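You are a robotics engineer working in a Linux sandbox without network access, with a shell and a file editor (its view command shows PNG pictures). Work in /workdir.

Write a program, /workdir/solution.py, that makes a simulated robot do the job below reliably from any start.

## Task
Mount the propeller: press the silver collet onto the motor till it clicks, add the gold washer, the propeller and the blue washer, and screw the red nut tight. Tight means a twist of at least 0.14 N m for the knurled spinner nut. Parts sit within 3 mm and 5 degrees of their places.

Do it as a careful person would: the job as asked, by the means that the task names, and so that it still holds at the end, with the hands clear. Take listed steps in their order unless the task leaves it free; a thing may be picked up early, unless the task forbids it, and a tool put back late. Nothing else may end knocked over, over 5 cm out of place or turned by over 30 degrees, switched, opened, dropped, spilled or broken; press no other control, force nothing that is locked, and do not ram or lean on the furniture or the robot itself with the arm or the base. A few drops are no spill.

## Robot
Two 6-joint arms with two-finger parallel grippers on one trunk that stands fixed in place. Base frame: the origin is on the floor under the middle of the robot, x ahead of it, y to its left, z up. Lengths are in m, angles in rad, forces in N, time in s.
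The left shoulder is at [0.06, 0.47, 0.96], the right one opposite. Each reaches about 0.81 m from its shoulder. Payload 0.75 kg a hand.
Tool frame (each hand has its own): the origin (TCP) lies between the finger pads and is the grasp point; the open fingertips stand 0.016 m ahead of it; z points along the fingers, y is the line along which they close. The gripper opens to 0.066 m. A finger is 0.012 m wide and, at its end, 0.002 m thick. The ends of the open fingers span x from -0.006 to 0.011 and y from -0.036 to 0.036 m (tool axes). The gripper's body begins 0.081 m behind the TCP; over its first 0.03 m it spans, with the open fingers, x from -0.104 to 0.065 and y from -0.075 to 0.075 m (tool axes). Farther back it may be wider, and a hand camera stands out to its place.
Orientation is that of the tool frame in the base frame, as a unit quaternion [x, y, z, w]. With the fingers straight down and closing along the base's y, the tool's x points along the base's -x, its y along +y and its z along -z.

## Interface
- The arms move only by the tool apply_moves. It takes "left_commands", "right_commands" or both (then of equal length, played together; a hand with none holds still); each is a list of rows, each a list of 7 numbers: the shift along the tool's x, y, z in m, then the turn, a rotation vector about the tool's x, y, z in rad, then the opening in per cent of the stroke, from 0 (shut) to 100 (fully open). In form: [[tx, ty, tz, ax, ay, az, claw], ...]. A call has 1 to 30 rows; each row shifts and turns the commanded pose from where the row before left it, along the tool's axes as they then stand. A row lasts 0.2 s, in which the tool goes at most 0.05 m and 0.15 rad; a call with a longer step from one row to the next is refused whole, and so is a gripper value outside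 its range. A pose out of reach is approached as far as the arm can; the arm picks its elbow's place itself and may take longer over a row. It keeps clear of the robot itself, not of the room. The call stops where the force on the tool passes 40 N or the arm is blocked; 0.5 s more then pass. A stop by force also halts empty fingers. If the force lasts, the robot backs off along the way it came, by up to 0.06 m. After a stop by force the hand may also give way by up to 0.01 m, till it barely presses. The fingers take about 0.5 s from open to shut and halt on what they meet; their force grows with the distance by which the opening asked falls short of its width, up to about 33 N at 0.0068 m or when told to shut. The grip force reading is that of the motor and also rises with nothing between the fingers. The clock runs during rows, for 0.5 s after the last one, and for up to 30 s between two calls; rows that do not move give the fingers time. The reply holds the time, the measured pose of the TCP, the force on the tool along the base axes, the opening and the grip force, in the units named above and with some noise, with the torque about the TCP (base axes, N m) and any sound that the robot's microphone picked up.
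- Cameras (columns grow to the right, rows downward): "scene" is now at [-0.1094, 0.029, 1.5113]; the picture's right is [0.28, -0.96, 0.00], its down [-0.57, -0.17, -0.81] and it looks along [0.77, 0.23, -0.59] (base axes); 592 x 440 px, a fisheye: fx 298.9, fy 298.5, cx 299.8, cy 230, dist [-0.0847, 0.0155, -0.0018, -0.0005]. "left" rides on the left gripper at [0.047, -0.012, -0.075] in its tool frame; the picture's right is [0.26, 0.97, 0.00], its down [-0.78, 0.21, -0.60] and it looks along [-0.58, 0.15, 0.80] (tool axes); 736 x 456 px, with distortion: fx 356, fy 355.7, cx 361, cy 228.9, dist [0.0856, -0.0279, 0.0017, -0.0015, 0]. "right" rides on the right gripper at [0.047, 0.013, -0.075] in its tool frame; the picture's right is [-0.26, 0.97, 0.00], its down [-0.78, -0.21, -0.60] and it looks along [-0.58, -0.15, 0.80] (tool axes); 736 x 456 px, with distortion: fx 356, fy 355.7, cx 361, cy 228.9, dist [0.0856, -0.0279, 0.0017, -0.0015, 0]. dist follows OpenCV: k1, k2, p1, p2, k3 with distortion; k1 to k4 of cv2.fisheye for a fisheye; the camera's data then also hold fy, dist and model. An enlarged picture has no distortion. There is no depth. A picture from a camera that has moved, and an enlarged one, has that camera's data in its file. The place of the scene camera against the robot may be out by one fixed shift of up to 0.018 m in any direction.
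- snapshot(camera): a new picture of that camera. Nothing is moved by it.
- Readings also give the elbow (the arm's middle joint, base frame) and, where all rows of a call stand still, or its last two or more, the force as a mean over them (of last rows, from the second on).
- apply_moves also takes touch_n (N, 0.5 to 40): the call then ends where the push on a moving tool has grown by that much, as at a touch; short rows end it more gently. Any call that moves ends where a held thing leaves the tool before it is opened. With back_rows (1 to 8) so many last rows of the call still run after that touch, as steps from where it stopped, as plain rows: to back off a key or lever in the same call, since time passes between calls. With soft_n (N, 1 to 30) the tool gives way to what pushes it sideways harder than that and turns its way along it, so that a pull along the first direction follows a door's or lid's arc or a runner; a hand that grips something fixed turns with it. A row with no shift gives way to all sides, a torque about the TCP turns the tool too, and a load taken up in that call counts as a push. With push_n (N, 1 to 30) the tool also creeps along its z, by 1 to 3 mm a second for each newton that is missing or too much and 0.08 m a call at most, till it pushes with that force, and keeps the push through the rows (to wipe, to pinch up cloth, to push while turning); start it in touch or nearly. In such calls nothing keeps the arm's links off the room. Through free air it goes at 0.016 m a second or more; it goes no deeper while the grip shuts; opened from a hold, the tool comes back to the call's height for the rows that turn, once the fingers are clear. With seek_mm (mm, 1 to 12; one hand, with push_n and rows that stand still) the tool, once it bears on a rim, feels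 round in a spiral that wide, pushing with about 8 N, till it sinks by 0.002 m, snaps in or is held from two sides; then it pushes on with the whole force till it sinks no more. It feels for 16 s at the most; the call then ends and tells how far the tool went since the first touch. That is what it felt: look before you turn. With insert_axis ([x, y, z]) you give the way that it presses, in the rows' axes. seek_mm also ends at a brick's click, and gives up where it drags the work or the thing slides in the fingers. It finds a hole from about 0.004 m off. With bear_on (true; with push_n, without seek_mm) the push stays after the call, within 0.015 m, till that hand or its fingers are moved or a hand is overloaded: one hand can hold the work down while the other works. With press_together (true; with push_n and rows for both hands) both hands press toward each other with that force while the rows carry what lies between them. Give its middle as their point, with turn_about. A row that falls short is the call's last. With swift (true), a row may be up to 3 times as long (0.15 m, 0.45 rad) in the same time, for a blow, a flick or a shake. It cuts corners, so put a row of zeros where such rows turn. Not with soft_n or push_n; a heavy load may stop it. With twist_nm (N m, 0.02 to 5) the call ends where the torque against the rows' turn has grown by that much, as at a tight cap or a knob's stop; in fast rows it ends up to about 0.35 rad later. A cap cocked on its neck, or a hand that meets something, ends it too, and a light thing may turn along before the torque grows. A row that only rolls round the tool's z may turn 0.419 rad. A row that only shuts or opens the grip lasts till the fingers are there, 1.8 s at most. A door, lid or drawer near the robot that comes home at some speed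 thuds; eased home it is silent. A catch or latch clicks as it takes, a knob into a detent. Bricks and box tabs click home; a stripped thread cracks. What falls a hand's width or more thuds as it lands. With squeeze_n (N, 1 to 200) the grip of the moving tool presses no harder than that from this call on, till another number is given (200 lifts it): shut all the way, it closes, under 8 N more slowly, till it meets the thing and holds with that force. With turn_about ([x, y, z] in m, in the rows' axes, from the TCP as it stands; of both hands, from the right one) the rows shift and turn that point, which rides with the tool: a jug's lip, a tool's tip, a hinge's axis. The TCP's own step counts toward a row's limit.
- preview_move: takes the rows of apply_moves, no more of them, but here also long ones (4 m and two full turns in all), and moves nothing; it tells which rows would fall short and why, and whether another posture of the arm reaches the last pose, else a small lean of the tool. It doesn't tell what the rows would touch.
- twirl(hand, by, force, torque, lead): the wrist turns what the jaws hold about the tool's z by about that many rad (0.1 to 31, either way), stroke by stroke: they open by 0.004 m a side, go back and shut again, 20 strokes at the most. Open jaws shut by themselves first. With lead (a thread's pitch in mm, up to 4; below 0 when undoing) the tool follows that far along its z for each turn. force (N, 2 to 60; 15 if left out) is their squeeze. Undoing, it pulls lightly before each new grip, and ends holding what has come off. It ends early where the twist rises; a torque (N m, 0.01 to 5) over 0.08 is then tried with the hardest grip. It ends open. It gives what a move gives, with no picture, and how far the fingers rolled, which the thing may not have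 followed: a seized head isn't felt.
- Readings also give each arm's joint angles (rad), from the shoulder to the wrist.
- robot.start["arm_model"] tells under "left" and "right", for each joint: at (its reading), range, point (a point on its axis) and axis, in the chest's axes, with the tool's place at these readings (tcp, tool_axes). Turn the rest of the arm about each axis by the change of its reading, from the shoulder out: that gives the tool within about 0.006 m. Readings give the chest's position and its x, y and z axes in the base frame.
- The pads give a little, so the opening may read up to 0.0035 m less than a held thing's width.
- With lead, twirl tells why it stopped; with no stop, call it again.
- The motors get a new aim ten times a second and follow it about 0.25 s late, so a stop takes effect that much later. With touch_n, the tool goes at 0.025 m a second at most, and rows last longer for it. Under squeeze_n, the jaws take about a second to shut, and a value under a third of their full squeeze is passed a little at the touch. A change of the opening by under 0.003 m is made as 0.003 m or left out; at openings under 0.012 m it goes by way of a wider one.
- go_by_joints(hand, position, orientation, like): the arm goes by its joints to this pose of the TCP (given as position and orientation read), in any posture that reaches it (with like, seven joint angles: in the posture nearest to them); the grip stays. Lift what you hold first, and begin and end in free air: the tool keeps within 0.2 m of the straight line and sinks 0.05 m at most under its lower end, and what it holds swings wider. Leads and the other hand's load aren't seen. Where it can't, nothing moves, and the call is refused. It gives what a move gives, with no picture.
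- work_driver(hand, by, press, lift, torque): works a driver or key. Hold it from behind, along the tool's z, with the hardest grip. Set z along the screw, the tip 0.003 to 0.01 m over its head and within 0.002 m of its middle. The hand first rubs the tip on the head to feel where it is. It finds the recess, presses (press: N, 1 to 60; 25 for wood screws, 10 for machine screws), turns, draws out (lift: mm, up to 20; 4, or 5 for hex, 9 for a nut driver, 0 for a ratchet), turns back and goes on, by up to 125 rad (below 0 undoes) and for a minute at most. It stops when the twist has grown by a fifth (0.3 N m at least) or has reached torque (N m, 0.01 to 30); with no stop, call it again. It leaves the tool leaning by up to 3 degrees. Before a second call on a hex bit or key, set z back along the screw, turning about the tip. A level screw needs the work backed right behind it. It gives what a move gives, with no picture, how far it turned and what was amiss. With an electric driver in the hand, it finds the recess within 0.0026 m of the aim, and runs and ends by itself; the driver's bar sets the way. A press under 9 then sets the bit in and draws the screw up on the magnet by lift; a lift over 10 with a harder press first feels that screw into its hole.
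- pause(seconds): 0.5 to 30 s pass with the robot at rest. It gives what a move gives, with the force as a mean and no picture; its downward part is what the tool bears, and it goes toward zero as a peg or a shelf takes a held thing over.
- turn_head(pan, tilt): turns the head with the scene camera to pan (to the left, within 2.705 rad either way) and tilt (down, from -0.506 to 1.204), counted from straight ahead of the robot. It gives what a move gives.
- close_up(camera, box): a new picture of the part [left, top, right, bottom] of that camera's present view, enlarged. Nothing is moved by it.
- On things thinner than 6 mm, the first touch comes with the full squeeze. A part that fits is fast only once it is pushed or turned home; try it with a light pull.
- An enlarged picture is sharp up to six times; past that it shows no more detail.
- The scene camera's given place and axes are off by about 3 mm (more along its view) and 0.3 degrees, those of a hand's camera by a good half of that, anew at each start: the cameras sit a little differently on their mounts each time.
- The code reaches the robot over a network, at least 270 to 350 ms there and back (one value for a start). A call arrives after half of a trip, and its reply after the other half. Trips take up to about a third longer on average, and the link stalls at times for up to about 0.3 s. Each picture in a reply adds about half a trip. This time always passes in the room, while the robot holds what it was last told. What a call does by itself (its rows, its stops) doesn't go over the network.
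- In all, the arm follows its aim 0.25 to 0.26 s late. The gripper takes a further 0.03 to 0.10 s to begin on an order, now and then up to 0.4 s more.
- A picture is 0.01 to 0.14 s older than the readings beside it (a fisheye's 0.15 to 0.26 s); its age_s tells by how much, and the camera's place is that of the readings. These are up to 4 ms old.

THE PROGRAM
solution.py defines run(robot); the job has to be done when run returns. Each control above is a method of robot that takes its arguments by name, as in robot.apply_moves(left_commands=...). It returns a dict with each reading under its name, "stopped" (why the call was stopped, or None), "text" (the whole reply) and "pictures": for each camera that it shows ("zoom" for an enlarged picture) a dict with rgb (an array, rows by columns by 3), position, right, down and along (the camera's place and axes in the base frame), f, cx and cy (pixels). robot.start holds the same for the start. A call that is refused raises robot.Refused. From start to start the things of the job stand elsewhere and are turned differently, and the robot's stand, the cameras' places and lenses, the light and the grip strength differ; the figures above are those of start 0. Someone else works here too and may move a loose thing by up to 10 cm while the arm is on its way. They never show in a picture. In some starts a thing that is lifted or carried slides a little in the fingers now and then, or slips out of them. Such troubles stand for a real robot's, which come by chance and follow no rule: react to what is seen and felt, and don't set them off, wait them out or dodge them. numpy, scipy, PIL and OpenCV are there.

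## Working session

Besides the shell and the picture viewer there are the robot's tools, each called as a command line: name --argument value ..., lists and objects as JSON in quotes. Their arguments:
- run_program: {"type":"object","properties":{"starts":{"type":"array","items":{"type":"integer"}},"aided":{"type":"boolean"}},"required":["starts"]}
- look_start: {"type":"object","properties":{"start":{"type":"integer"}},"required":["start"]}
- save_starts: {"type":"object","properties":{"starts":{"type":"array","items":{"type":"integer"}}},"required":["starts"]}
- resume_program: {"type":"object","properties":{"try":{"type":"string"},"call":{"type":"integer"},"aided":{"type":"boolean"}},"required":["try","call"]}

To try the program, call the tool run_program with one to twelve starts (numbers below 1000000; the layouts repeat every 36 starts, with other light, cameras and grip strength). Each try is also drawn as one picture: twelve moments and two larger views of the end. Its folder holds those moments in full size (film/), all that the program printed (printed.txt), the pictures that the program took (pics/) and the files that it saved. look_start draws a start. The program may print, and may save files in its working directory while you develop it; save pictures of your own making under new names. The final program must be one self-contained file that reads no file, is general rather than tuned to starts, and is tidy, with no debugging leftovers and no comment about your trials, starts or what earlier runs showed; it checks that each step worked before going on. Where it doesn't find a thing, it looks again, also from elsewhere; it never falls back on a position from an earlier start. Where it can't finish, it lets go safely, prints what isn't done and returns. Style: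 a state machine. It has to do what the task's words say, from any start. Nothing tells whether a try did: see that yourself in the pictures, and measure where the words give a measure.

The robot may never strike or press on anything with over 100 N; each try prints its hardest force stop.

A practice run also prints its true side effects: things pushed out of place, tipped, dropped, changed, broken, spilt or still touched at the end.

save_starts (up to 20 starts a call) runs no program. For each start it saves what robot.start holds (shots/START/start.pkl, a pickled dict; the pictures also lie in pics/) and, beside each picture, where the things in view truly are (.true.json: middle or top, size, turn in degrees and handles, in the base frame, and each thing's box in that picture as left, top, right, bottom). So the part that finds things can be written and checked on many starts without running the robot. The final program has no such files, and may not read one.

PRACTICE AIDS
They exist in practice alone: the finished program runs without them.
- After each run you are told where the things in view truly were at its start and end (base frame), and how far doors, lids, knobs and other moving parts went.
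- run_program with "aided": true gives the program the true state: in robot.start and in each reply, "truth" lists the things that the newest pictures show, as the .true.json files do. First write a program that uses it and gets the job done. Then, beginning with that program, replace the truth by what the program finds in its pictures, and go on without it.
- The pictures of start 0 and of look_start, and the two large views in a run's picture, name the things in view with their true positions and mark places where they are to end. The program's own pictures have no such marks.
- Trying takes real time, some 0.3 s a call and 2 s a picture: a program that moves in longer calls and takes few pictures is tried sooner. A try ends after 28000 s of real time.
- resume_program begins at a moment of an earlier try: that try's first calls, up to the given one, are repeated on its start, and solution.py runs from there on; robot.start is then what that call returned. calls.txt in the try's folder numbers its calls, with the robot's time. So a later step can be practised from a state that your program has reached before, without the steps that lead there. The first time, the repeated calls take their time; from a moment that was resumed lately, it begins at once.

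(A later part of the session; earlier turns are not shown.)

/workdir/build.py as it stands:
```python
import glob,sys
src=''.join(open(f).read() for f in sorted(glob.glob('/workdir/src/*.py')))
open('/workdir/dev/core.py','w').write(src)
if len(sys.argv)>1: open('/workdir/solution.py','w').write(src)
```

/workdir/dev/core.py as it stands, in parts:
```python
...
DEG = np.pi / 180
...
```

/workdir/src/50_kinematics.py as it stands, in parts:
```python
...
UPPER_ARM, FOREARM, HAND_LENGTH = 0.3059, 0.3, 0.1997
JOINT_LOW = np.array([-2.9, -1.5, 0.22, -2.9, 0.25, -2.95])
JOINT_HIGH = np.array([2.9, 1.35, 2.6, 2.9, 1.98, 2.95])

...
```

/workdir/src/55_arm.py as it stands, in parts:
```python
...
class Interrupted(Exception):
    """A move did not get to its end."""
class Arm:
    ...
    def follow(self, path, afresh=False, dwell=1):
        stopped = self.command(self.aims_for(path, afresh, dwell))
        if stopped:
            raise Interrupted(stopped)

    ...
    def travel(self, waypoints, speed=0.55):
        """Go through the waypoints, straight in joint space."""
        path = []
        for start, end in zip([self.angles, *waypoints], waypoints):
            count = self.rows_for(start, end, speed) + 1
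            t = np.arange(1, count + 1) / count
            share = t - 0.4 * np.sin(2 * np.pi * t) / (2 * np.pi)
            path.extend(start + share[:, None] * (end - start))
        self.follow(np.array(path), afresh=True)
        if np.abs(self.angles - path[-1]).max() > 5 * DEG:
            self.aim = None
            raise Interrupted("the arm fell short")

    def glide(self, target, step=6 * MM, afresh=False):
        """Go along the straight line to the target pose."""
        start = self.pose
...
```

```bash
cd /workdir && cat src/65_room.py src/70_plan.py src/35_parts.py
```

```text
# ---------------------------------------------------------------- what is in the way

def box(low, high, step):
    """Points on the top and the sides of a box whose corners are given in mm."""
    points = grid(*(np.linspace(a, b, int((b - a) / step) + 2) for a, b in zip(low, high)))
    return points[(points == high).any(1) | (points[:, :2] == low[:2]).any(1)] * MM


STAND = np.vstack([
    box((-42, -55, 6), (42, 55, 7), 6), box((-20, -20, 12), (20, 20, 60), 6),
    box((20, -20, 12), (38, 20, 50), 7), box((-6, -33, 12), (6, -22, 85), 6),
    box((-3, -41, 74), (3, -33, 80), 6), MOTOR.surface(6 * MM)[0],
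    *(box((x - 8, y - 8, 49), (x + 8, y + 8, 56), 8) for x in (-22, 22) for y in (-22, 22))])
PEGS = grid([-27, 27], [-27, 27])
BLOCK = np.vstack([box((-52, -52, 8), (52, 52, 9), 6),
                   *(box((x - 3, y - 3, 12), (x + 3, y + 3, 25), 6) for x, y in PEGS)])
BLADES = np.array([(side * x, edge * np.interp(x, (16, 60, 126), (5, 12, 4)),
                    6 + side * edge * np.interp(x, (16, 60, 126), (3, 4, 1)))
                   for x in range(16, 128, 5) for side in (-1, 1) for edge in (-1, 0, 1)]) * MM
# Further back on the bench stand other things: from so far behind the motor, up to so high.
CLUTTER = ((0.13, 0.04), (0.2, 0.1), (0.28, 0.3))


def bulk(shape):
    """Points all over a part."""
    return np.vstack([shape.skin[0], BLADES]) if shape is PROPELLER else shape.skin[0]


def find_block(top, washer):
    """The peg block's pose, given that this washer sits on one of its pegs; else None."""
    poses = (frame((*washer[:2, 3], BENCH_Z)) @ spin(2, np.arange(0, 360, 2) * DEG)
             @ frame((*PEGS[0] * MM, 0)))
    edge = box((-1000, -1000, 0), (1000, 1000, 0), 200)
    edge = edge[np.abs(edge).max(1) == 1]
    dark = np.maximum(top.colour("grey"), top.colour("black"))
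    inside, outside = ([look_up(top, dark, apply(pose, edge * half + 10 * MM * UP)).mean()
                        for pose in poses] for half in (48 * MM, 60 * MM))
    scores = np.subtract(inside, outside)
    return poses[scores.argmax()] if scores.max() > 0.3 else None


class Room:
    """The things on the bench as points, and how well a hand keeps clear of them."""

    BODY_MARGIN = 5 * MM

    def __init__(self, motor, block, things):
        clouds = [apply(motor, STAND), *(apply(pose, bulk(shape)) for shape, pose in things)]
        if block is not None:
            clouds.append(apply(block, BLOCK))
        self.points, self.motor = np.vstack(clouds), motor[:3, 3]

    def exposure(self, points):
        """How far the points lie out on the strip between the stand and the bench's front edge."""
        return np.maximum(self.motor[0] - 50 * MM - points[..., 0], 0)

    def above_ground(self, tools, opening):
        """How far the hand, at each of these poses, stays above the ground and the clutter.
        The fingertips need less room than the body, as they may brush the bench."""
        axes, origins = np.swapaxes(tools[..., :3, :3], -1, -2), tools[..., None, :3, 3]
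        tips = altitude(FINGERTIPS * (1, opening, 1) @ axes + origins)
        tips = np.minimum(3 * tips, tips + 3 * MM)
        corners = BODY_CORNERS @ axes + origins
        body, beyond = altitude(corners), corners[..., 0] - self.motor[0]
        for behind, height in CLUTTER:
            body = np.minimum(body, np.maximum(behind - beyond, corners[..., 2] - BENCH_Z - height))
        return np.minimum(tips.min(-1), body.min(-1) - self.BODY_MARGIN)

    def clearance(self, arm, angles, shut, opened, load=None):
        """The least gap round the arm, and round the points that it carries, at each posture."""
        tools = arm.model.tool(angles)
        elbows, wrists, _ = links(arm.shoulder, angles + arm.model.errors[:6])
        gaps = self.above_ground(tools, opened)
        for k, (tool, elbow, wrist) in enumerate(zip(tools, elbows, wrists)):
            local = in_frames(tool, self.points)
            high = self.points[self.points[:, 2] > min(wrist[2], elbow[2]) - 0.1] - wrist
            along = np.clip(high @ (elbow - wrist) / FOREARM ** 2, 0, 1)
            gaps[k] = min(gaps[k], finger_gap(local, shut, opened).min(),
                          body_gap(local).min() - self.BODY_MARGIN,
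                          norm(high - along[:, None] * (elbow - wrist)).min(initial=1) - 0.055)
            if load is not None:
                gaps[k] = min(gaps[k], cdist(local[::2], load).min(),
                              altitude(apply(tool, load)).min())
        return gaps

    def route(self, arm, goal, load=None):
        """Waypoints to the goal, with the arm raised on the way as far as is needed."""
        ends = np.array([arm.angles, goal])
        width = max(arm.width, arm.opening)
        wanted = np.minimum(self.clearance(arm, ends, 0, width, load) - 2 * MM, 30 * MM)
        best = (-np.inf, None)
        for rise in np.arange(0.0, 0.7, 0.06):
            heights = forward(arm.shoulder, ends)[:, 2, 3]
            rises = np.maximum(rise - (heights - heights.min()) / 0.5, 0)
            raised = ends - rises[:, None] * SHOULDER_LIFT
            count = 2 * arm.rows_for(*raised, 1.0) + 2
            gaps = self.clearance(arm, np.linspace(*raised, count), 0, width, load)
            from_ends = np.linspace((0, 0.1), (0.1, 0), count)
            needed = np.minimum((wanted + rises + from_ends).min(1), 30 * MM)
            waypoints = [*raised[rises > 0.01], goal]
            if (gaps >= needed).all():
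                return waypoints
            best = max(best, (gaps.min(), waypoints), key=lambda entry: entry[0])
        return best[1]


# ---------------------------------------------------------------- planning grasps

AROUND = spin(2, np.arange(0, 360, 10) * DEG)
LIFT = 40 * MM
RELAY_COST, SWING_COST = 6.0, 12.0
BETWEEN_ARMS = np.array([0.36, 0.0])
# The poses in which a part is set down.
LAID = {COLLET: RESTING[COLLET][::2], GOLD: RESTING[GOLD][::2], PROPELLER: RESTING[PROPELLER][::10],
        BLUE: RESTING[BLUE], NUT: [np.eye(4), *lying(NUT, 104, 14 * MM, 24)]}


@dataclass(frozen=True)
class Grip:
    """The fingers pinch a part at this height on its axis, leaning from that axis by `lean`.
    They stay back from their usual depth by `shallow`, or go deeper if that is below zero."""

    height: float
    lean: float
    width: float
    cost: float
    shallow: float = 0.0

    @property
    def opening(self):
        return self.width + 12 * MM

    @property
    def mounts(self):
        return abs(self.lean) < 57 * DEG

    @property
    def pose(self):
        """The tool's pose in the part's frame."""
        pinch = PINCH + self.shallow * UP
        return frame(self.height * UP) @ spin(1, np.pi - self.lean) @ frame(-pinch)

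    def fits(self, width):
        """Whether fingers that have shut to this width may be holding the part."""
        return 0.5 * self.width < width < self.width + 6 * MM


def grips(leans, *stations):
    """Grips at each lean (degrees), for stations of height, width (mm), cost and shallow (mm)."""
    return [Grip(height * MM, lean * DEG, width * MM, cost, sum(shallow) * MM)
            for height, width, cost, *shallow in stations for lean in leans]


STEEP = range(-55, 56, 5)
SIDELONG = [side * lean for side in (-1, 1) for lean in range(60, 141, 10)]
GRIPS = {
    COLLET: (grips(STEEP, (15, 12, 0), (15, 12, 2, 2), (26, 7.7, 3, 1.5))
             + grips(SIDELONG, (16, 12, 0), (16, 12, 1.5, 2), (2.5, 17, 1.5), (26, 7.7, 1, 1.5),
                     (37, 7.7, 2, 2.2))),
    GOLD: grips(STEEP, (8.5, 28, 0), (12, 28, 1)) + grips(SIDELONG, (6.5, 28, 0, -3)),
    PROPELLER: grips(STEEP, (9, 22, 0)),
    BLUE: grips(STEEP, (4, 24, 0), (7, 24, 2)),
    NUT: (grips(STEEP, (8.5, 30, 0, -3.5), (8.5, 30, 0.4), (12, 30, 1))
          + grips(SIDELONG, (7.5, 30, 0, -4), (8, 30, 0.6))),
}


@dataclass
class Plan:
    """How a part that rests at `origin` is grasped, and where it is set down first, if at all."""

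    cost: float
    arm: Arm = None
    grip: Grip = None
    grasp: np.ndarray = None
    origin: np.ndarray = None
    relay: np.ndarray = None


def strain(arm, tools):
    """The cost of coming near the joints' limits at these poses; infinite beyond them."""
    room = arm.model.room(arm.model.angles(tools))
    cost = 1.5 * np.maximum(1 - room / 0.3, 0) ** 2 + 12 * (room < 0)
    return np.where(room > -0.05, cost, np.inf)


def tightness(gap):
    """The cost of passing something so closely."""
    cost = np.maximum(2 - gap / (3 * MM), 0) ** 2 + 10 * (gap < 0.5 * MM)
    return np.where(gap > -3 * MM, cost, np.inf)


def awkwardness(arm, tools, shift):
    """The mean strain at these poses and after this shift."""
    return (strain(arm, tools) + strain(arm, shifted(tools, shift))) / 2


def closeness(room, arm, tool, grip, allowance):
    """The cost of what is near the hand at this pose, with so much added to the gap."""
    angles = arm.model.angles(tool[None])
    return tightness(allowance + room.clearance(arm, angles, grip.width, grip.opening)[0])


def cheapest(costs, surcharge, limit=2000):
    """The least of cost plus surcharge, and its index; surcharges are worked out only as needed."""
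    best, choice = np.inf, None
    for flat in np.argsort(costs, axis=None)[:limit]:
        index = np.unravel_index(flat, costs.shape)
        if costs[index] >= best:
            break
        total = costs[index] + surcharge(*index)
        if total < best:
            best, choice = total, index
    return best, choice


def levelled(pose):
    """The same pose of a turned part, with its y axis level if it lies on its side."""
    if not lies_down(pose):
        return pose
    y = unit(np.cross(UP, pose[:3, 2]))
    return frame(pose[:3, 3], np.array([np.cross(y, pose[:3, 2]), y, pose[:3, 2]]).T)


def way_out(pose, room):
    """The shift that lifts a part clear: upward, and away from the motor if that is near."""
    away = (pose[:3, 3] - room.motor) * (1, 1, 0)
    return LIFT * unit(UP + 0.5 * unit(away) * (15 * MM < norm(away) < 65 * MM))


class Planner:
    """Chooses how one part gets from where it lies to its seat on the motor.

    It shuns tool poses like those at which a pick has failed.
    """

    def __init__(self, arms, shape, seat, rise, room, head, failures):
        self.arms, self.shape, self.room, self.head = arms, shape, room, head
        self.seat, self.rise, self.failures = seat, rise, failures
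        self.grips = GRIPS[shape]
        self.own_costs = np.array([grip.cost for grip in self.grips])
        self.mount_costs = np.array([[self.mounting(arm, grip.pose).min() if grip.mounts else np.inf
                                      for grip in self.grips] for arm in arms])

    def mounting(self, arm, grasp):
        """The cost of seating the part with this grasp, for each way round the motor."""
        tools = self.seat @ AROUND @ grasp
        cost = awkwardness(arm, tools, self.rise * UP)
        if self.shape is NUT:
            onward = [np.roll(cost, k) for k in range(1, 10)]
            cost = np.mean(onward[:3], 0) / 2 + np.minimum(onward, 3).mean(0) / 2 + cost / 2
        sight = self.seat[:3, 3] + FAR_SIGHT_LINE[:, 0] * unit(self.head - self.seat[:3, 3])
        hidden = body_gap(in_frames(tools, sight)).min(-1) < 8 * MM
        slant = angle_between((grasp @ arm.model.mount)[:3, 2], -UP)
        return cost + (slant / (60 * DEG)) ** 2 * (0.5 + hidden) + 0.3 * hidden

    def grasps(self, pose):
        """The tool's poses in the part's frame, by grip and by turn about the part's axis."""
        if self.shape is PROPELLER or lies_down(pose):
            offsets = np.array([0, -10, 10, -22, 22, -35, 35] * 2)
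            turns, costs = spin(2, (offsets + np.repeat([0, 180], 7)) * DEG), (offsets / 25) ** 2
        else:
            turns, costs = AROUND, np.zeros(len(AROUND))
        return turns @ np.array([grip.pose for grip in self.grips])[:, None], costs

    def holding(self, pose):
        """The cost of holding the part where it rests, by arm, grip and turn, were nothing near."""
        grasps, costs = self.grasps(pose)
        tools = pose @ grasps
        low = np.array([self.room.above_ground(own, grip.opening)
                        for own, grip in zip(tools, self.grips)])
        costs = costs + tightness(low) + self.own_costs[:, None]
        for failed in self.failures:
            offset = inverse(failed) @ tools
            similar = np.trace(offset[..., :3, :3], axis1=-2, axis2=-1) > 1 + 2 * np.cos(20 * DEG)
            costs = costs + 2 * (similar & (norm(offset[..., :3, 3]) < 15 * MM))
        return costs + [awkwardness(arm, tools, way_out(pose, self.room)) for arm in self.arms]

    def crowding(self, pose, arm, grip, grasp):
        """What things nearby add to that cost."""
        tool = pose @ grasp
        tools = shifted(tool, np.outer([0, 0.3, 1], way_out(pose, self.room)))
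        gap = self.room.clearance(arm, arm.model.angles(tools), grip.width, grip.opening).min()
        return tightness(gap) - tightness(self.room.above_ground(tool, grip.opening))

    def pick(self, pose, onward):
        """The best grasp of the resting part, given the cost of going on with each arm and grip."""
        grasps, costs = self.grasps(pose)[0], self.holding(pose) + onward[..., None]
        cost, index = cheapest(
            costs, lambda a, g, t: self.crowding(pose, self.arms[a], self.grips[g], grasps[g, t]))
        if index is None:
            return Plan(np.inf)
        return Plan(cost, self.arms[index[0]], self.grips[index[1]], grasps[index[1:]], pose)

    def direct(self, pose):
        poses = [pose]
        if self.shape is GOLD and lies_down(pose):
            poses.append(pose @ frame(GOLD.height * UP) @ spin(1, np.pi))
        return min((self.pick(p, self.mount_costs) for p in poses), key=lambda plan: plan.cost)

    def haul(self, start, end):
        """The cost of moving the part between two resting poses: far, high over the motor, or
        to where it could roll off the bench."""
        way = np.linspace(start[:2, 3], end[:2, 3], 20) - self.room.motor[:2]
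        passing = norm(way).min() < min(0.1, norm(way[0]) - 5 * MM)
        return 4 * norm(way[-1] - way[0]) + 1.5 * passing + 12 * self.room.exposure(end[:3, 3])

    def by_relay(self, pose, rests):
        """A plan that first moves the part to one of the resting poses."""
        if not rests:
            return Plan(np.inf)
        holds = [self.holding(rest).min(-1) for rest in rests]
        onward = np.array([hold + (hold + self.mount_costs).min() + self.haul(pose, rest)
                           for hold, rest in zip(holds, rests)])
        plan = self.pick(pose, onward.min(0))
        if plan.arm is None:
            return plan
        a, g = self.arms.index(plan.arm), self.grips.index(plan.grip)
        only = np.full(self.mount_costs.shape, np.inf)
        only[a, g] = 0

        def surcharge(r):
            whole = self.pick(rests[r], only).cost + self.direct(rests[r]).cost
            return whole + self.haul(pose, rests[r]) - onward[r, a, g]

        cost, index = cheapest(onward[:, a, g], surcharge, 40)
        if index is None:
            return Plan(np.inf)
        plan.cost += cost - onward[:, a, g].min()
        plan.relay = rests[index[0]]
        return plan

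    def landing(self, plan, grasp, rests):
        """The resting pose at which the part, as it is held, is best set down; or None."""
        if not rests:
            return None
        poses = np.array(rests)[:, None] @ AROUND[::18 if self.shape is PROPELLER else 1]
        tools = poses @ grasp
        low = self.room.above_ground(tools, plan.grip.opening) + 2 * MM
        costs = tightness(low) + 2 * awkwardness(plan.arm, tools, LIFT * UP)
        costs += np.array([[self.haul(plan.origin, rest)] for rest in rests])
        _, index = cheapest(
            costs, lambda r, t: closeness(self.room, plan.arm, tools[r, t], plan.grip, 5 * MM))
        return None if index is None else poses[index]


def free_rests(top, room, shape):
    """Poses in which the part could be set down on bare bench, well away from everything."""
    spots = room.motor[:2] + grid(np.arange(-0.11, 0.06, 0.02), np.arange(-0.34, 0.35, 0.02))
    spots = np.c_[spots, np.full(len(spots), BENCH_Z)]
    bare = cv2.blur((top.colour("wood") > 0.2).astype(np.float32), (7, 7)) > 0.3
    space = cv2.distanceTransform(bare.astype(np.uint8), cv2.DIST_L2, 3) * MM
    gaps = cdist(spots[:, :2], room.points[::3, :2]).min(1)
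    gaps = np.minimum(gaps, look_up(top, space, spots)[0])
    merit = np.minimum(gaps, 0.06) - 0.15 * norm(spots[:, :2] - BETWEEN_ARMS)
    merit -= 0.25 * room.exposure(spots)
    merit[(norm(spots - room.motor) < 0.11) | (gaps < 0.03)] = -np.inf
    rests = []
    for _ in range(8):
        if merit.max() == -np.inf:
            break
        spot = spots[merit.argmax()]
        merit[norm(spots - spot) < 0.065] = -np.inf
        rests += [shifted(pose, spot) for pose in LAID[shape]
                  if look_up(top, space, apply(pose, bulk(shape)), spot[None]).min() > 8 * MM]
    return rests


def blade_push(arms, room, propeller, turn):
    """An arm, and the postures in which its shut fingertips push a blade round by this angle."""
    arc = np.linspace(-0.55 * np.sign(turn), turn - 0.2 * np.sign(turn), 12)
    tips = (propeller @ spin(2, [arc, arc + np.pi]) @ frame((70 * MM, 0, -6 * MM)))[..., :3, 3]
    leans = np.arange(-40, 41, 10) * DEG
    hands = AROUND[::2, None] @ spin(1, np.pi - leans) @ frame(-FINGERTIPS.mean(0))
    tools = frame(tips)[:, None, None] @ hands[:, :, None]
    costs = np.array([strain(arm, tools).max(-1) for arm in arms]) + (leans / (30 * DEG)) ** 2
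    _, index = cheapest(costs, lambda a, *rest: tightness(
        room.clearance(arms[a], arms[a].model.angles(tools[rest]), 0, 0).min() - 10 * MM))
    if index is None:
        return None, None
    return arms[index[0]], arms[index[0]].model.angles(tools[index[1:]])


def viewpoint(arms, room, point, seen_from):
    """An arm and joint angles for a close look at the point, from another side than before."""
    leans = spin(1, np.pi - np.arange(-60, 21, 10) * DEG)
    tools, costs = [], []
    for arm in arms:
        ahead = apply(arm.model.mount, 0.19 * UP)
        tools.append(frame(point) @ AROUND[::2, None] @ leans @ frame(-ahead))
        towards = (tools[-1] @ arm.model.mount)[..., :3, 3] - point
        slant, parallax = angle_between(towards, UP), angle_between(towards, seen_from - point)
        way = np.abs(arm.model.angles(tools[-1]) - arm.angles).sum(-1)
        costs.append(strain(arm, tools[-1]) + (slant / (35 * DEG)) ** 2 + 0.1 * way
                     + np.maximum(2.5 - parallax / (20 * DEG), 0) ** 2 + 0.5 * arm.parked)

    def obstruction(a, *index):
        arm, tool = arms[a], tools[a][index]
        sight = np.linspace(point, apply(tool, arm.model.mount[:3, 3]), 25)[4:]
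        gap = room.clearance(arm, arm.model.angles(tool[None]), 0, FULL_OPENING)[0]
        hidden = max(3 - cdist(sight, room.points).min() / (7 * MM), 0)
        return tightness(gap - 18 * MM) + hidden ** 2

    _, index = cheapest(np.array(costs), obstruction)
    if index is None:
        return None, None
    return arms[index[0]], arms[index[0]].model.angles(tools[index[0]][index[1:]])


def washer(name, colour, bore, radius, height, marks=None):
    corners = [(bore, 0), (radius, 0), (radius, height), (bore, height), (bore, 0)]
    return Shape(name, colour, [(*c, i < 4) for i, c in enumerate(corners)], marks)


COLLET = Shape("silver collet", "shiny", [
    (3.2, 14, 0), (3.2, 0, 1), (8.5, 0, 1), (8.5, 5, 1), (6, 5, 1), (6, 16, 1), (3.85, 18, 0),
    (3.85, 47, 0), (2.9, 48, 1), (0, 48, 0), (0, 14, 0)])
GOLD = washer("gold washer", "gold", 6.3, 14, 13)
PROPELLER = washer("propeller", "grey", 4.3, 11, 12, {
    "grey": [(x * s, y, 6) for s in (-1, 1) for x in range(25, 96, 10) for y in (-3, 3)],
    "orange": [(x * s, 0, 6) for s in (-1, 1) for x in (110, 114, 118, 122)]})
PEG_SEAT = 19 * MM
BLUE = washer("blue washer", "blue", 4.3, 12, 5)
NUT = Shape("red nut", "red", [
    (4, 14, 0), (4, 0, 1), (15, 0, 1), (15, 14, 1), (14.5, 18, 0), (13.2, 23, 0), (11, 28, 0),
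    (8, 33, 0), (4.5, 37, 0), (2, 38.7, 0), (0, 39, 0), (0, 14, 0)])
MOTOR = Shape("motor", "black", [
    (0, 62, 0), (21, 62, 1), (21, 91.3, 0), (20.5, 92, 1), (20.5, 94.3, 1), (9, 100.5, 0),
    (7, 100.5, 1), (7, 102, 1), (3, 102, 0), (3, 117, 1), (2, 118, 1), (0, 118, 0)], {
    "red": [(x, y, 99) for x in (-10, 10) for y in (-10, 10)] + [(-22, y, 58) for y in (-6, 0, 6)],
    "silver": [(x, y, 8) for x in (-35, -15, 5) for y in (-48, -36, 36, 48)]})
```

```bash
cd /workdir && python3 - <<'E'
import re
p='src/50_kinematics.py'; s=open(p).read()
s=s.replace("JOINT_LOW = np.array([-2.9, -1.5,","JOINT_LOW = np.array([-1.9, -1.5,").replace("JOINT_HIGH = np.array([2.9, 1.35,","JOINT_HIGH = np.array([1.9, 1.35,")
open(p,'w').write(s)
p='src/55_arm.py'; s=open(p).read()
old='''        self.follow(np.array(path), afresh=True)
        if np.abs(self.angles - path[-1]).max() > 5 * DEG:
            self.aim = None
            raise Interrupted("the arm fell short")
'''
new='''        self.follow(np.array(path), afresh=True)
        miss = np.abs(self.angles - path[-1]).max()
        if miss > 3 * DEG:
            self.aim = None
        if miss > 5 * DEG:
            raise Interrupted("the arm fell short")
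'''
assert old in s
open(p,'w').write(s.replace(old,new))
E
python3 build.py; cat dev/stub_deck.py; cat dev/summ.py; grep -n "self.aim" src/*.py | grep -v 55_arm
```

```text
import sys; sys.path.insert(0,'/workdir/dev')
import rig, core
from core import *
def main(robot):
    rng=np.random.default_rng(int(robot.start['head pan, tilt'][0]*1000)%9973+17)
    align0=Job.align; done=set()
    def align(s):
        if s.part in done or s.part is PROPELLER: return align0(s)
        done.add(s.part); arm=s.plan.arm
        spot=np.array([rng.uniform(-0.03,0.13),rng.uniform(-0.1,0.22)*arm.outward,DECK_Z+0.012])
        pose=s.plan.origin
        tools=frame(spot)@AROUND@frame(-pose[:3,3]*(1,1,0)-BENCH_Z*UP)@pose@s.grasp
        k=np.argmin(awkwardness(arm,tools,LIFT*UP))
        s.go(arm,arm.model.angles(shifted(tools[k],LIFT*UP))); arm.glide(tools[k])
        print('   DECKED',s.part.name,spot*1e3)
        s.grasp=None; arm.withdraw(s.plan.grip.opening)
        return State.CHECK
    Job.align=align
    core.run(robot)
def run(robot):
    rig.launch(robot, main, save=('CHOOSE','SCOUR'))
import sys,re,glob,collections
run=sys.argv[1]
for f in sorted(glob.glob(f'/workdir/runs/{run}_start*/out.txt'),key=lambda f:int(re.search(r'start(\d+)',f)[1])):
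    s=int(re.search(r'start(\d+)',f)[1]); L=open(f).read().split('\n'); seq=[]
    AB=dict(SWING='SWING',CALIBRATE='Cal',SURVEY='',INSPECT='',SWEEP='Sw',CHOOSE='',PICK='P',SET_DOWN='Down',ALIGN='A',SEAT='S',PRESS='Pr',ENGAGE='E',RELEASE='',CHECK='c',REACH='Re',SCREW='s',TIGHTEN='T',RECOVER='REC',GIVE_UP='GIVEUP')
    for l in L:
        m=re.match(r'== (\w+) .*call (\d+)',l)
        if m and AB.get(m[1],m[1]): seq.append(AB.get(m[1],m[1])+(m[2] if m[1] in('RECOVER','SWEEP','SET_DOWN') else ''))
        if 'is mounted' in l: seq.append('|')
        if 'interrupted' in l: seq.append('<'+re.sub(r'.*(: |\) )','',re.sub(r'; the comm.*| \(the read.*','',l))[:36]+'>')
        if 'Traceback' in l: seq.append('TRACEBACK')
        if l.startswith('END'): seq.append('END %.0f'%float(l.split()[2]))
    print(s,f'L{s%36}',' '.join(seq))
```

```bash
cd /workdir && cp dev/stub_deck.py solution.py
```

```text
(no output)
```

run_program --starts '[231,235,236]' --aided true

```text
start 231: the program ran to its end; ended at 2068 s after 797 calls; force stops 0; side effects: none; picture: runs/035_start231/film.png
truly, at the start (base frame, m): drive washer middle [0.322, 0.053, 0.867], turned -81.0 degrees; propeller middle [0.353, 0.39, 0.866], turned 85.0 degrees; prop washer middle [0.387, 0.15, 0.881], turned -88.0 degrees; collet middle [0.262, 0.374, 0.866], turned -129.0 degrees; knurled spinner nut middle [0.477, 0.252, 0.875], turned -71.0 degrees; transmitter switch middle [0.579, -0.595, 0.905], turned to -12.0 degrees (shut -12.0, open 12.0); peg block middle [0.413, 0.179, 0.872], turned -88.0 degrees; flap lever middle [0.629, -0.604, 0.922], turned to -25.0 degrees (shut -25.0, open 25.0); multimeter lead middle [0.565, 0.398, 0.868]; aileron trim knob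 middle [0.582, -0.705, 0.91], turned to -0.0 degrees (shut -90.0, open 90.0)
truly, at the end (base frame, m): drive washer middle [0.405, 0.305, 0.974], turned 151.0 degrees; propeller middle [0.405, 0.305, 0.987], turned 130.0 degrees; prop washer middle [0.405, 0.305, 0.995], turned 176.0 degrees; knurled spinner nut middle [0.405, 0.305, 1.017], turned 155.0 degrees; transmitter switch middle [0.579, -0.595, 0.905], turned to -12.0 degrees (shut -12.0, open 12.0); spare wing rib middle [0.55, 0.555, 0.862], turned -87.0 degrees; aileron trim knob middle [0.582, -0.705, 0.91], turned to -0.0 degrees (shut -90.0, open 90.0); flap lever middle [0.629, -0.604, 0.922], turned to -25.0 degrees (shut -25.0, open 25.0); multimeter lead middle [0.565, 0.398, 0.868]; radio transmitter middle [0.636, -0.65, 0.885], turned -90.0 degrees
truly, parts that move: transmitter switch turns from -12 (shut) to 12 (open) degrees: -12 at the start, -12 to -12 on the way, -12 at the end; flap lever turns from -25 (shut) to 25 (open) degrees: -25 at the start, -25 to -25 on the way, -25 at the end; aileron trim knob turns from -90 (shut) to 90 (open) degrees: -0 at the start, -0 to -0 on the way, -0 at the end; multimeter dial turns from -50 (shut) to 50 (open) degrees: -50 at the start, -50 to -50 on the way, -50 at the end; tweezers prong turns from 0 (shut) to 5 (open) degrees: -0 at the start, -0 to -0 on the way, -0 at the end; master switch turns from -12 (shut) to 12 (open) degrees: -12 at the start, -12 to -12 on the way, -12 at the end

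start 235: the program ran to its end; ended at 1934 s after 706 calls; force stops 0; side effects: none; picture: runs/035_start235/film.png
truly, at the start (base frame, m): drive washer middle [0.478, 0.156, 0.867], turned 104.0 degrees; propeller middle [0.292, 0.186, 0.866], turned 74.0 degrees; prop washer middle [0.335, -0.125, 0.881], turned -117.0 degrees; collet middle [0.296, -0.159, 0.866], turned 176.0 degrees; knurled spinner nut middle [0.392, -0.107, 0.885], turned 81.0 degrees; peg block middle [0.371, -0.113, 0.872], turned -117.0 degrees; multimeter lead middle [0.565, 0.147, 0.868]; flight battery middle [0.59, 0.0, 0.876], turned -86.0 degrees; spare wing rib middle [0.55, 0.305, 0.862], turned -87.0 degrees; multimeter plug middle [0.623, 0.09, 0.864], turned 21.0 degrees
truly, at the end (base frame, m): drive washer middle [0.405, 0.054, 0.974], turned 92.0 degrees; propeller middle [0.405, 0.054, 0.987], turned -3.0 degrees; prop washer middle [0.405, 0.055, 0.995], turned 117.0 degrees; knurled spinner nut middle [0.405, 0.055, 1.017], turned 93.0 degrees; black battery lead middle [0.598, -0.484, 0.871]; red battery lead middle [0.601, -0.477, 0.871]
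truly, parts that move: multimeter dial turns from -50 (shut) to 50 (open) degrees: -50 at the start, -50 to -50 on the way, -50 at the end

start 236: the program ran to its end; ended at 1738 s after 630 calls; force stops 0; side effects: none; picture: runs/035_start236/film.png
truly, at the start (base frame, m): drive washer middle [0.297, 0.093, 0.867], turned -156.0 degrees; propeller middle [0.386, 0.286, 0.866], turned -50.0 degrees; prop washer middle [0.303, -0.038, 0.881], turned -116.0 degrees; collet middle [0.295, -0.143, 0.866], turned -73.0 degrees; knurled spinner nut middle [0.472, 0.006, 0.875], turned -168.0 degrees; peg block middle [0.339, -0.025, 0.872], turned -116.0 degrees; multimeter lead middle [0.565, 0.197, 0.868]; spare wing rib middle [0.55, 0.355, 0.862], turned -87.0 degrees; flight battery middle [0.59, 0.05, 0.876], turned -86.0 degrees; multimeter plug middle [0.623, 0.14, 0.864], turned 21.0 degrees; flight battery middle [0.566, -0.288, 0.876], turned -90.0 degrees; battery plug middle [0.566, -0.324, 0.894], turned -90.0 degrees
truly, at the end (base frame, m): drive washer middle [0.405, 0.105, 0.974], turned 92.0 degrees; propeller middle [0.405, 0.104, 0.987], turned -170.0 degrees; prop washer middle [0.405, 0.105, 0.995], turned 135.0 degrees; knurled spinner nut middle [0.405, 0.105, 1.017], turned -106.0 degrees; transmitter switch middle [0.579, -0.795, 0.905], turned to -12.0 degrees (shut -12.0, open 12.0)
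truly, parts that move: multimeter dial turns from -50 (shut) to 50 (open) degrees: -50 at the start, -50 to -50 on the way, -50 at the end; transmitter switch turns from -12 (shut) to 12 (open) degrees: -12 at the start, -12 to -12 on the way, -12 at the end; tweezers prong turns from 0 (shut) to 5 (open) degrees: -0 at the start, -0 to -0 on the way, -0 at the end
```

```bash
cd /workdir && python3 dev/summ.py 035; python3 build.py x && python3 -c "import ast,sys; ast.parse(open('solution.py').read())" && wc -l solution.py && grep -n "open(\|pickle\|imwrite\|truth\|import " solution.py; cp solution.py dev/sol_v2.py
```

```text
231 L15 Cal P A c c SCOUR P A A S Pr c | P A c c SCOUR P A S c | P Down319 <the held thing left the tool> REC320 c P A S c | P A c c SCOUR P REC432 c c SCOUR P REC484 c c SCOUR P REC536 c c SCOUR P A S c | P A c c SCOUR P A S E c Re s s s T c | END 2068
235 L19 Cal P A c c SCOUR P A S Pr c | P A c c SCOUR P A S c | P A S c | P A c c SCOUR P A S c | P Down439 P <the held thing left the tool> REC477 c P A c c SCOUR P A S E c Re s s s T c | END 1934
236 L20 Cal P A c c SCOUR P Down167 P A S Pr c | P A c c SCOUR P A S c | P A S c | P A c c SCOUR P A S c | P A c c SCOUR P A S E c Re s s s T c | END 1737
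2394 solution.py
10:import collections
11:import enum
12:import itertools
13:from dataclasses import dataclass
15:import cv2
16:import numpy as np
17:from scipy.optimize import least_squares
18:from scipy.spatial.distance import cdist
19:from scipy.spatial.transform import Rotation
956:        """The joints' slack, as read and in truth."""
```

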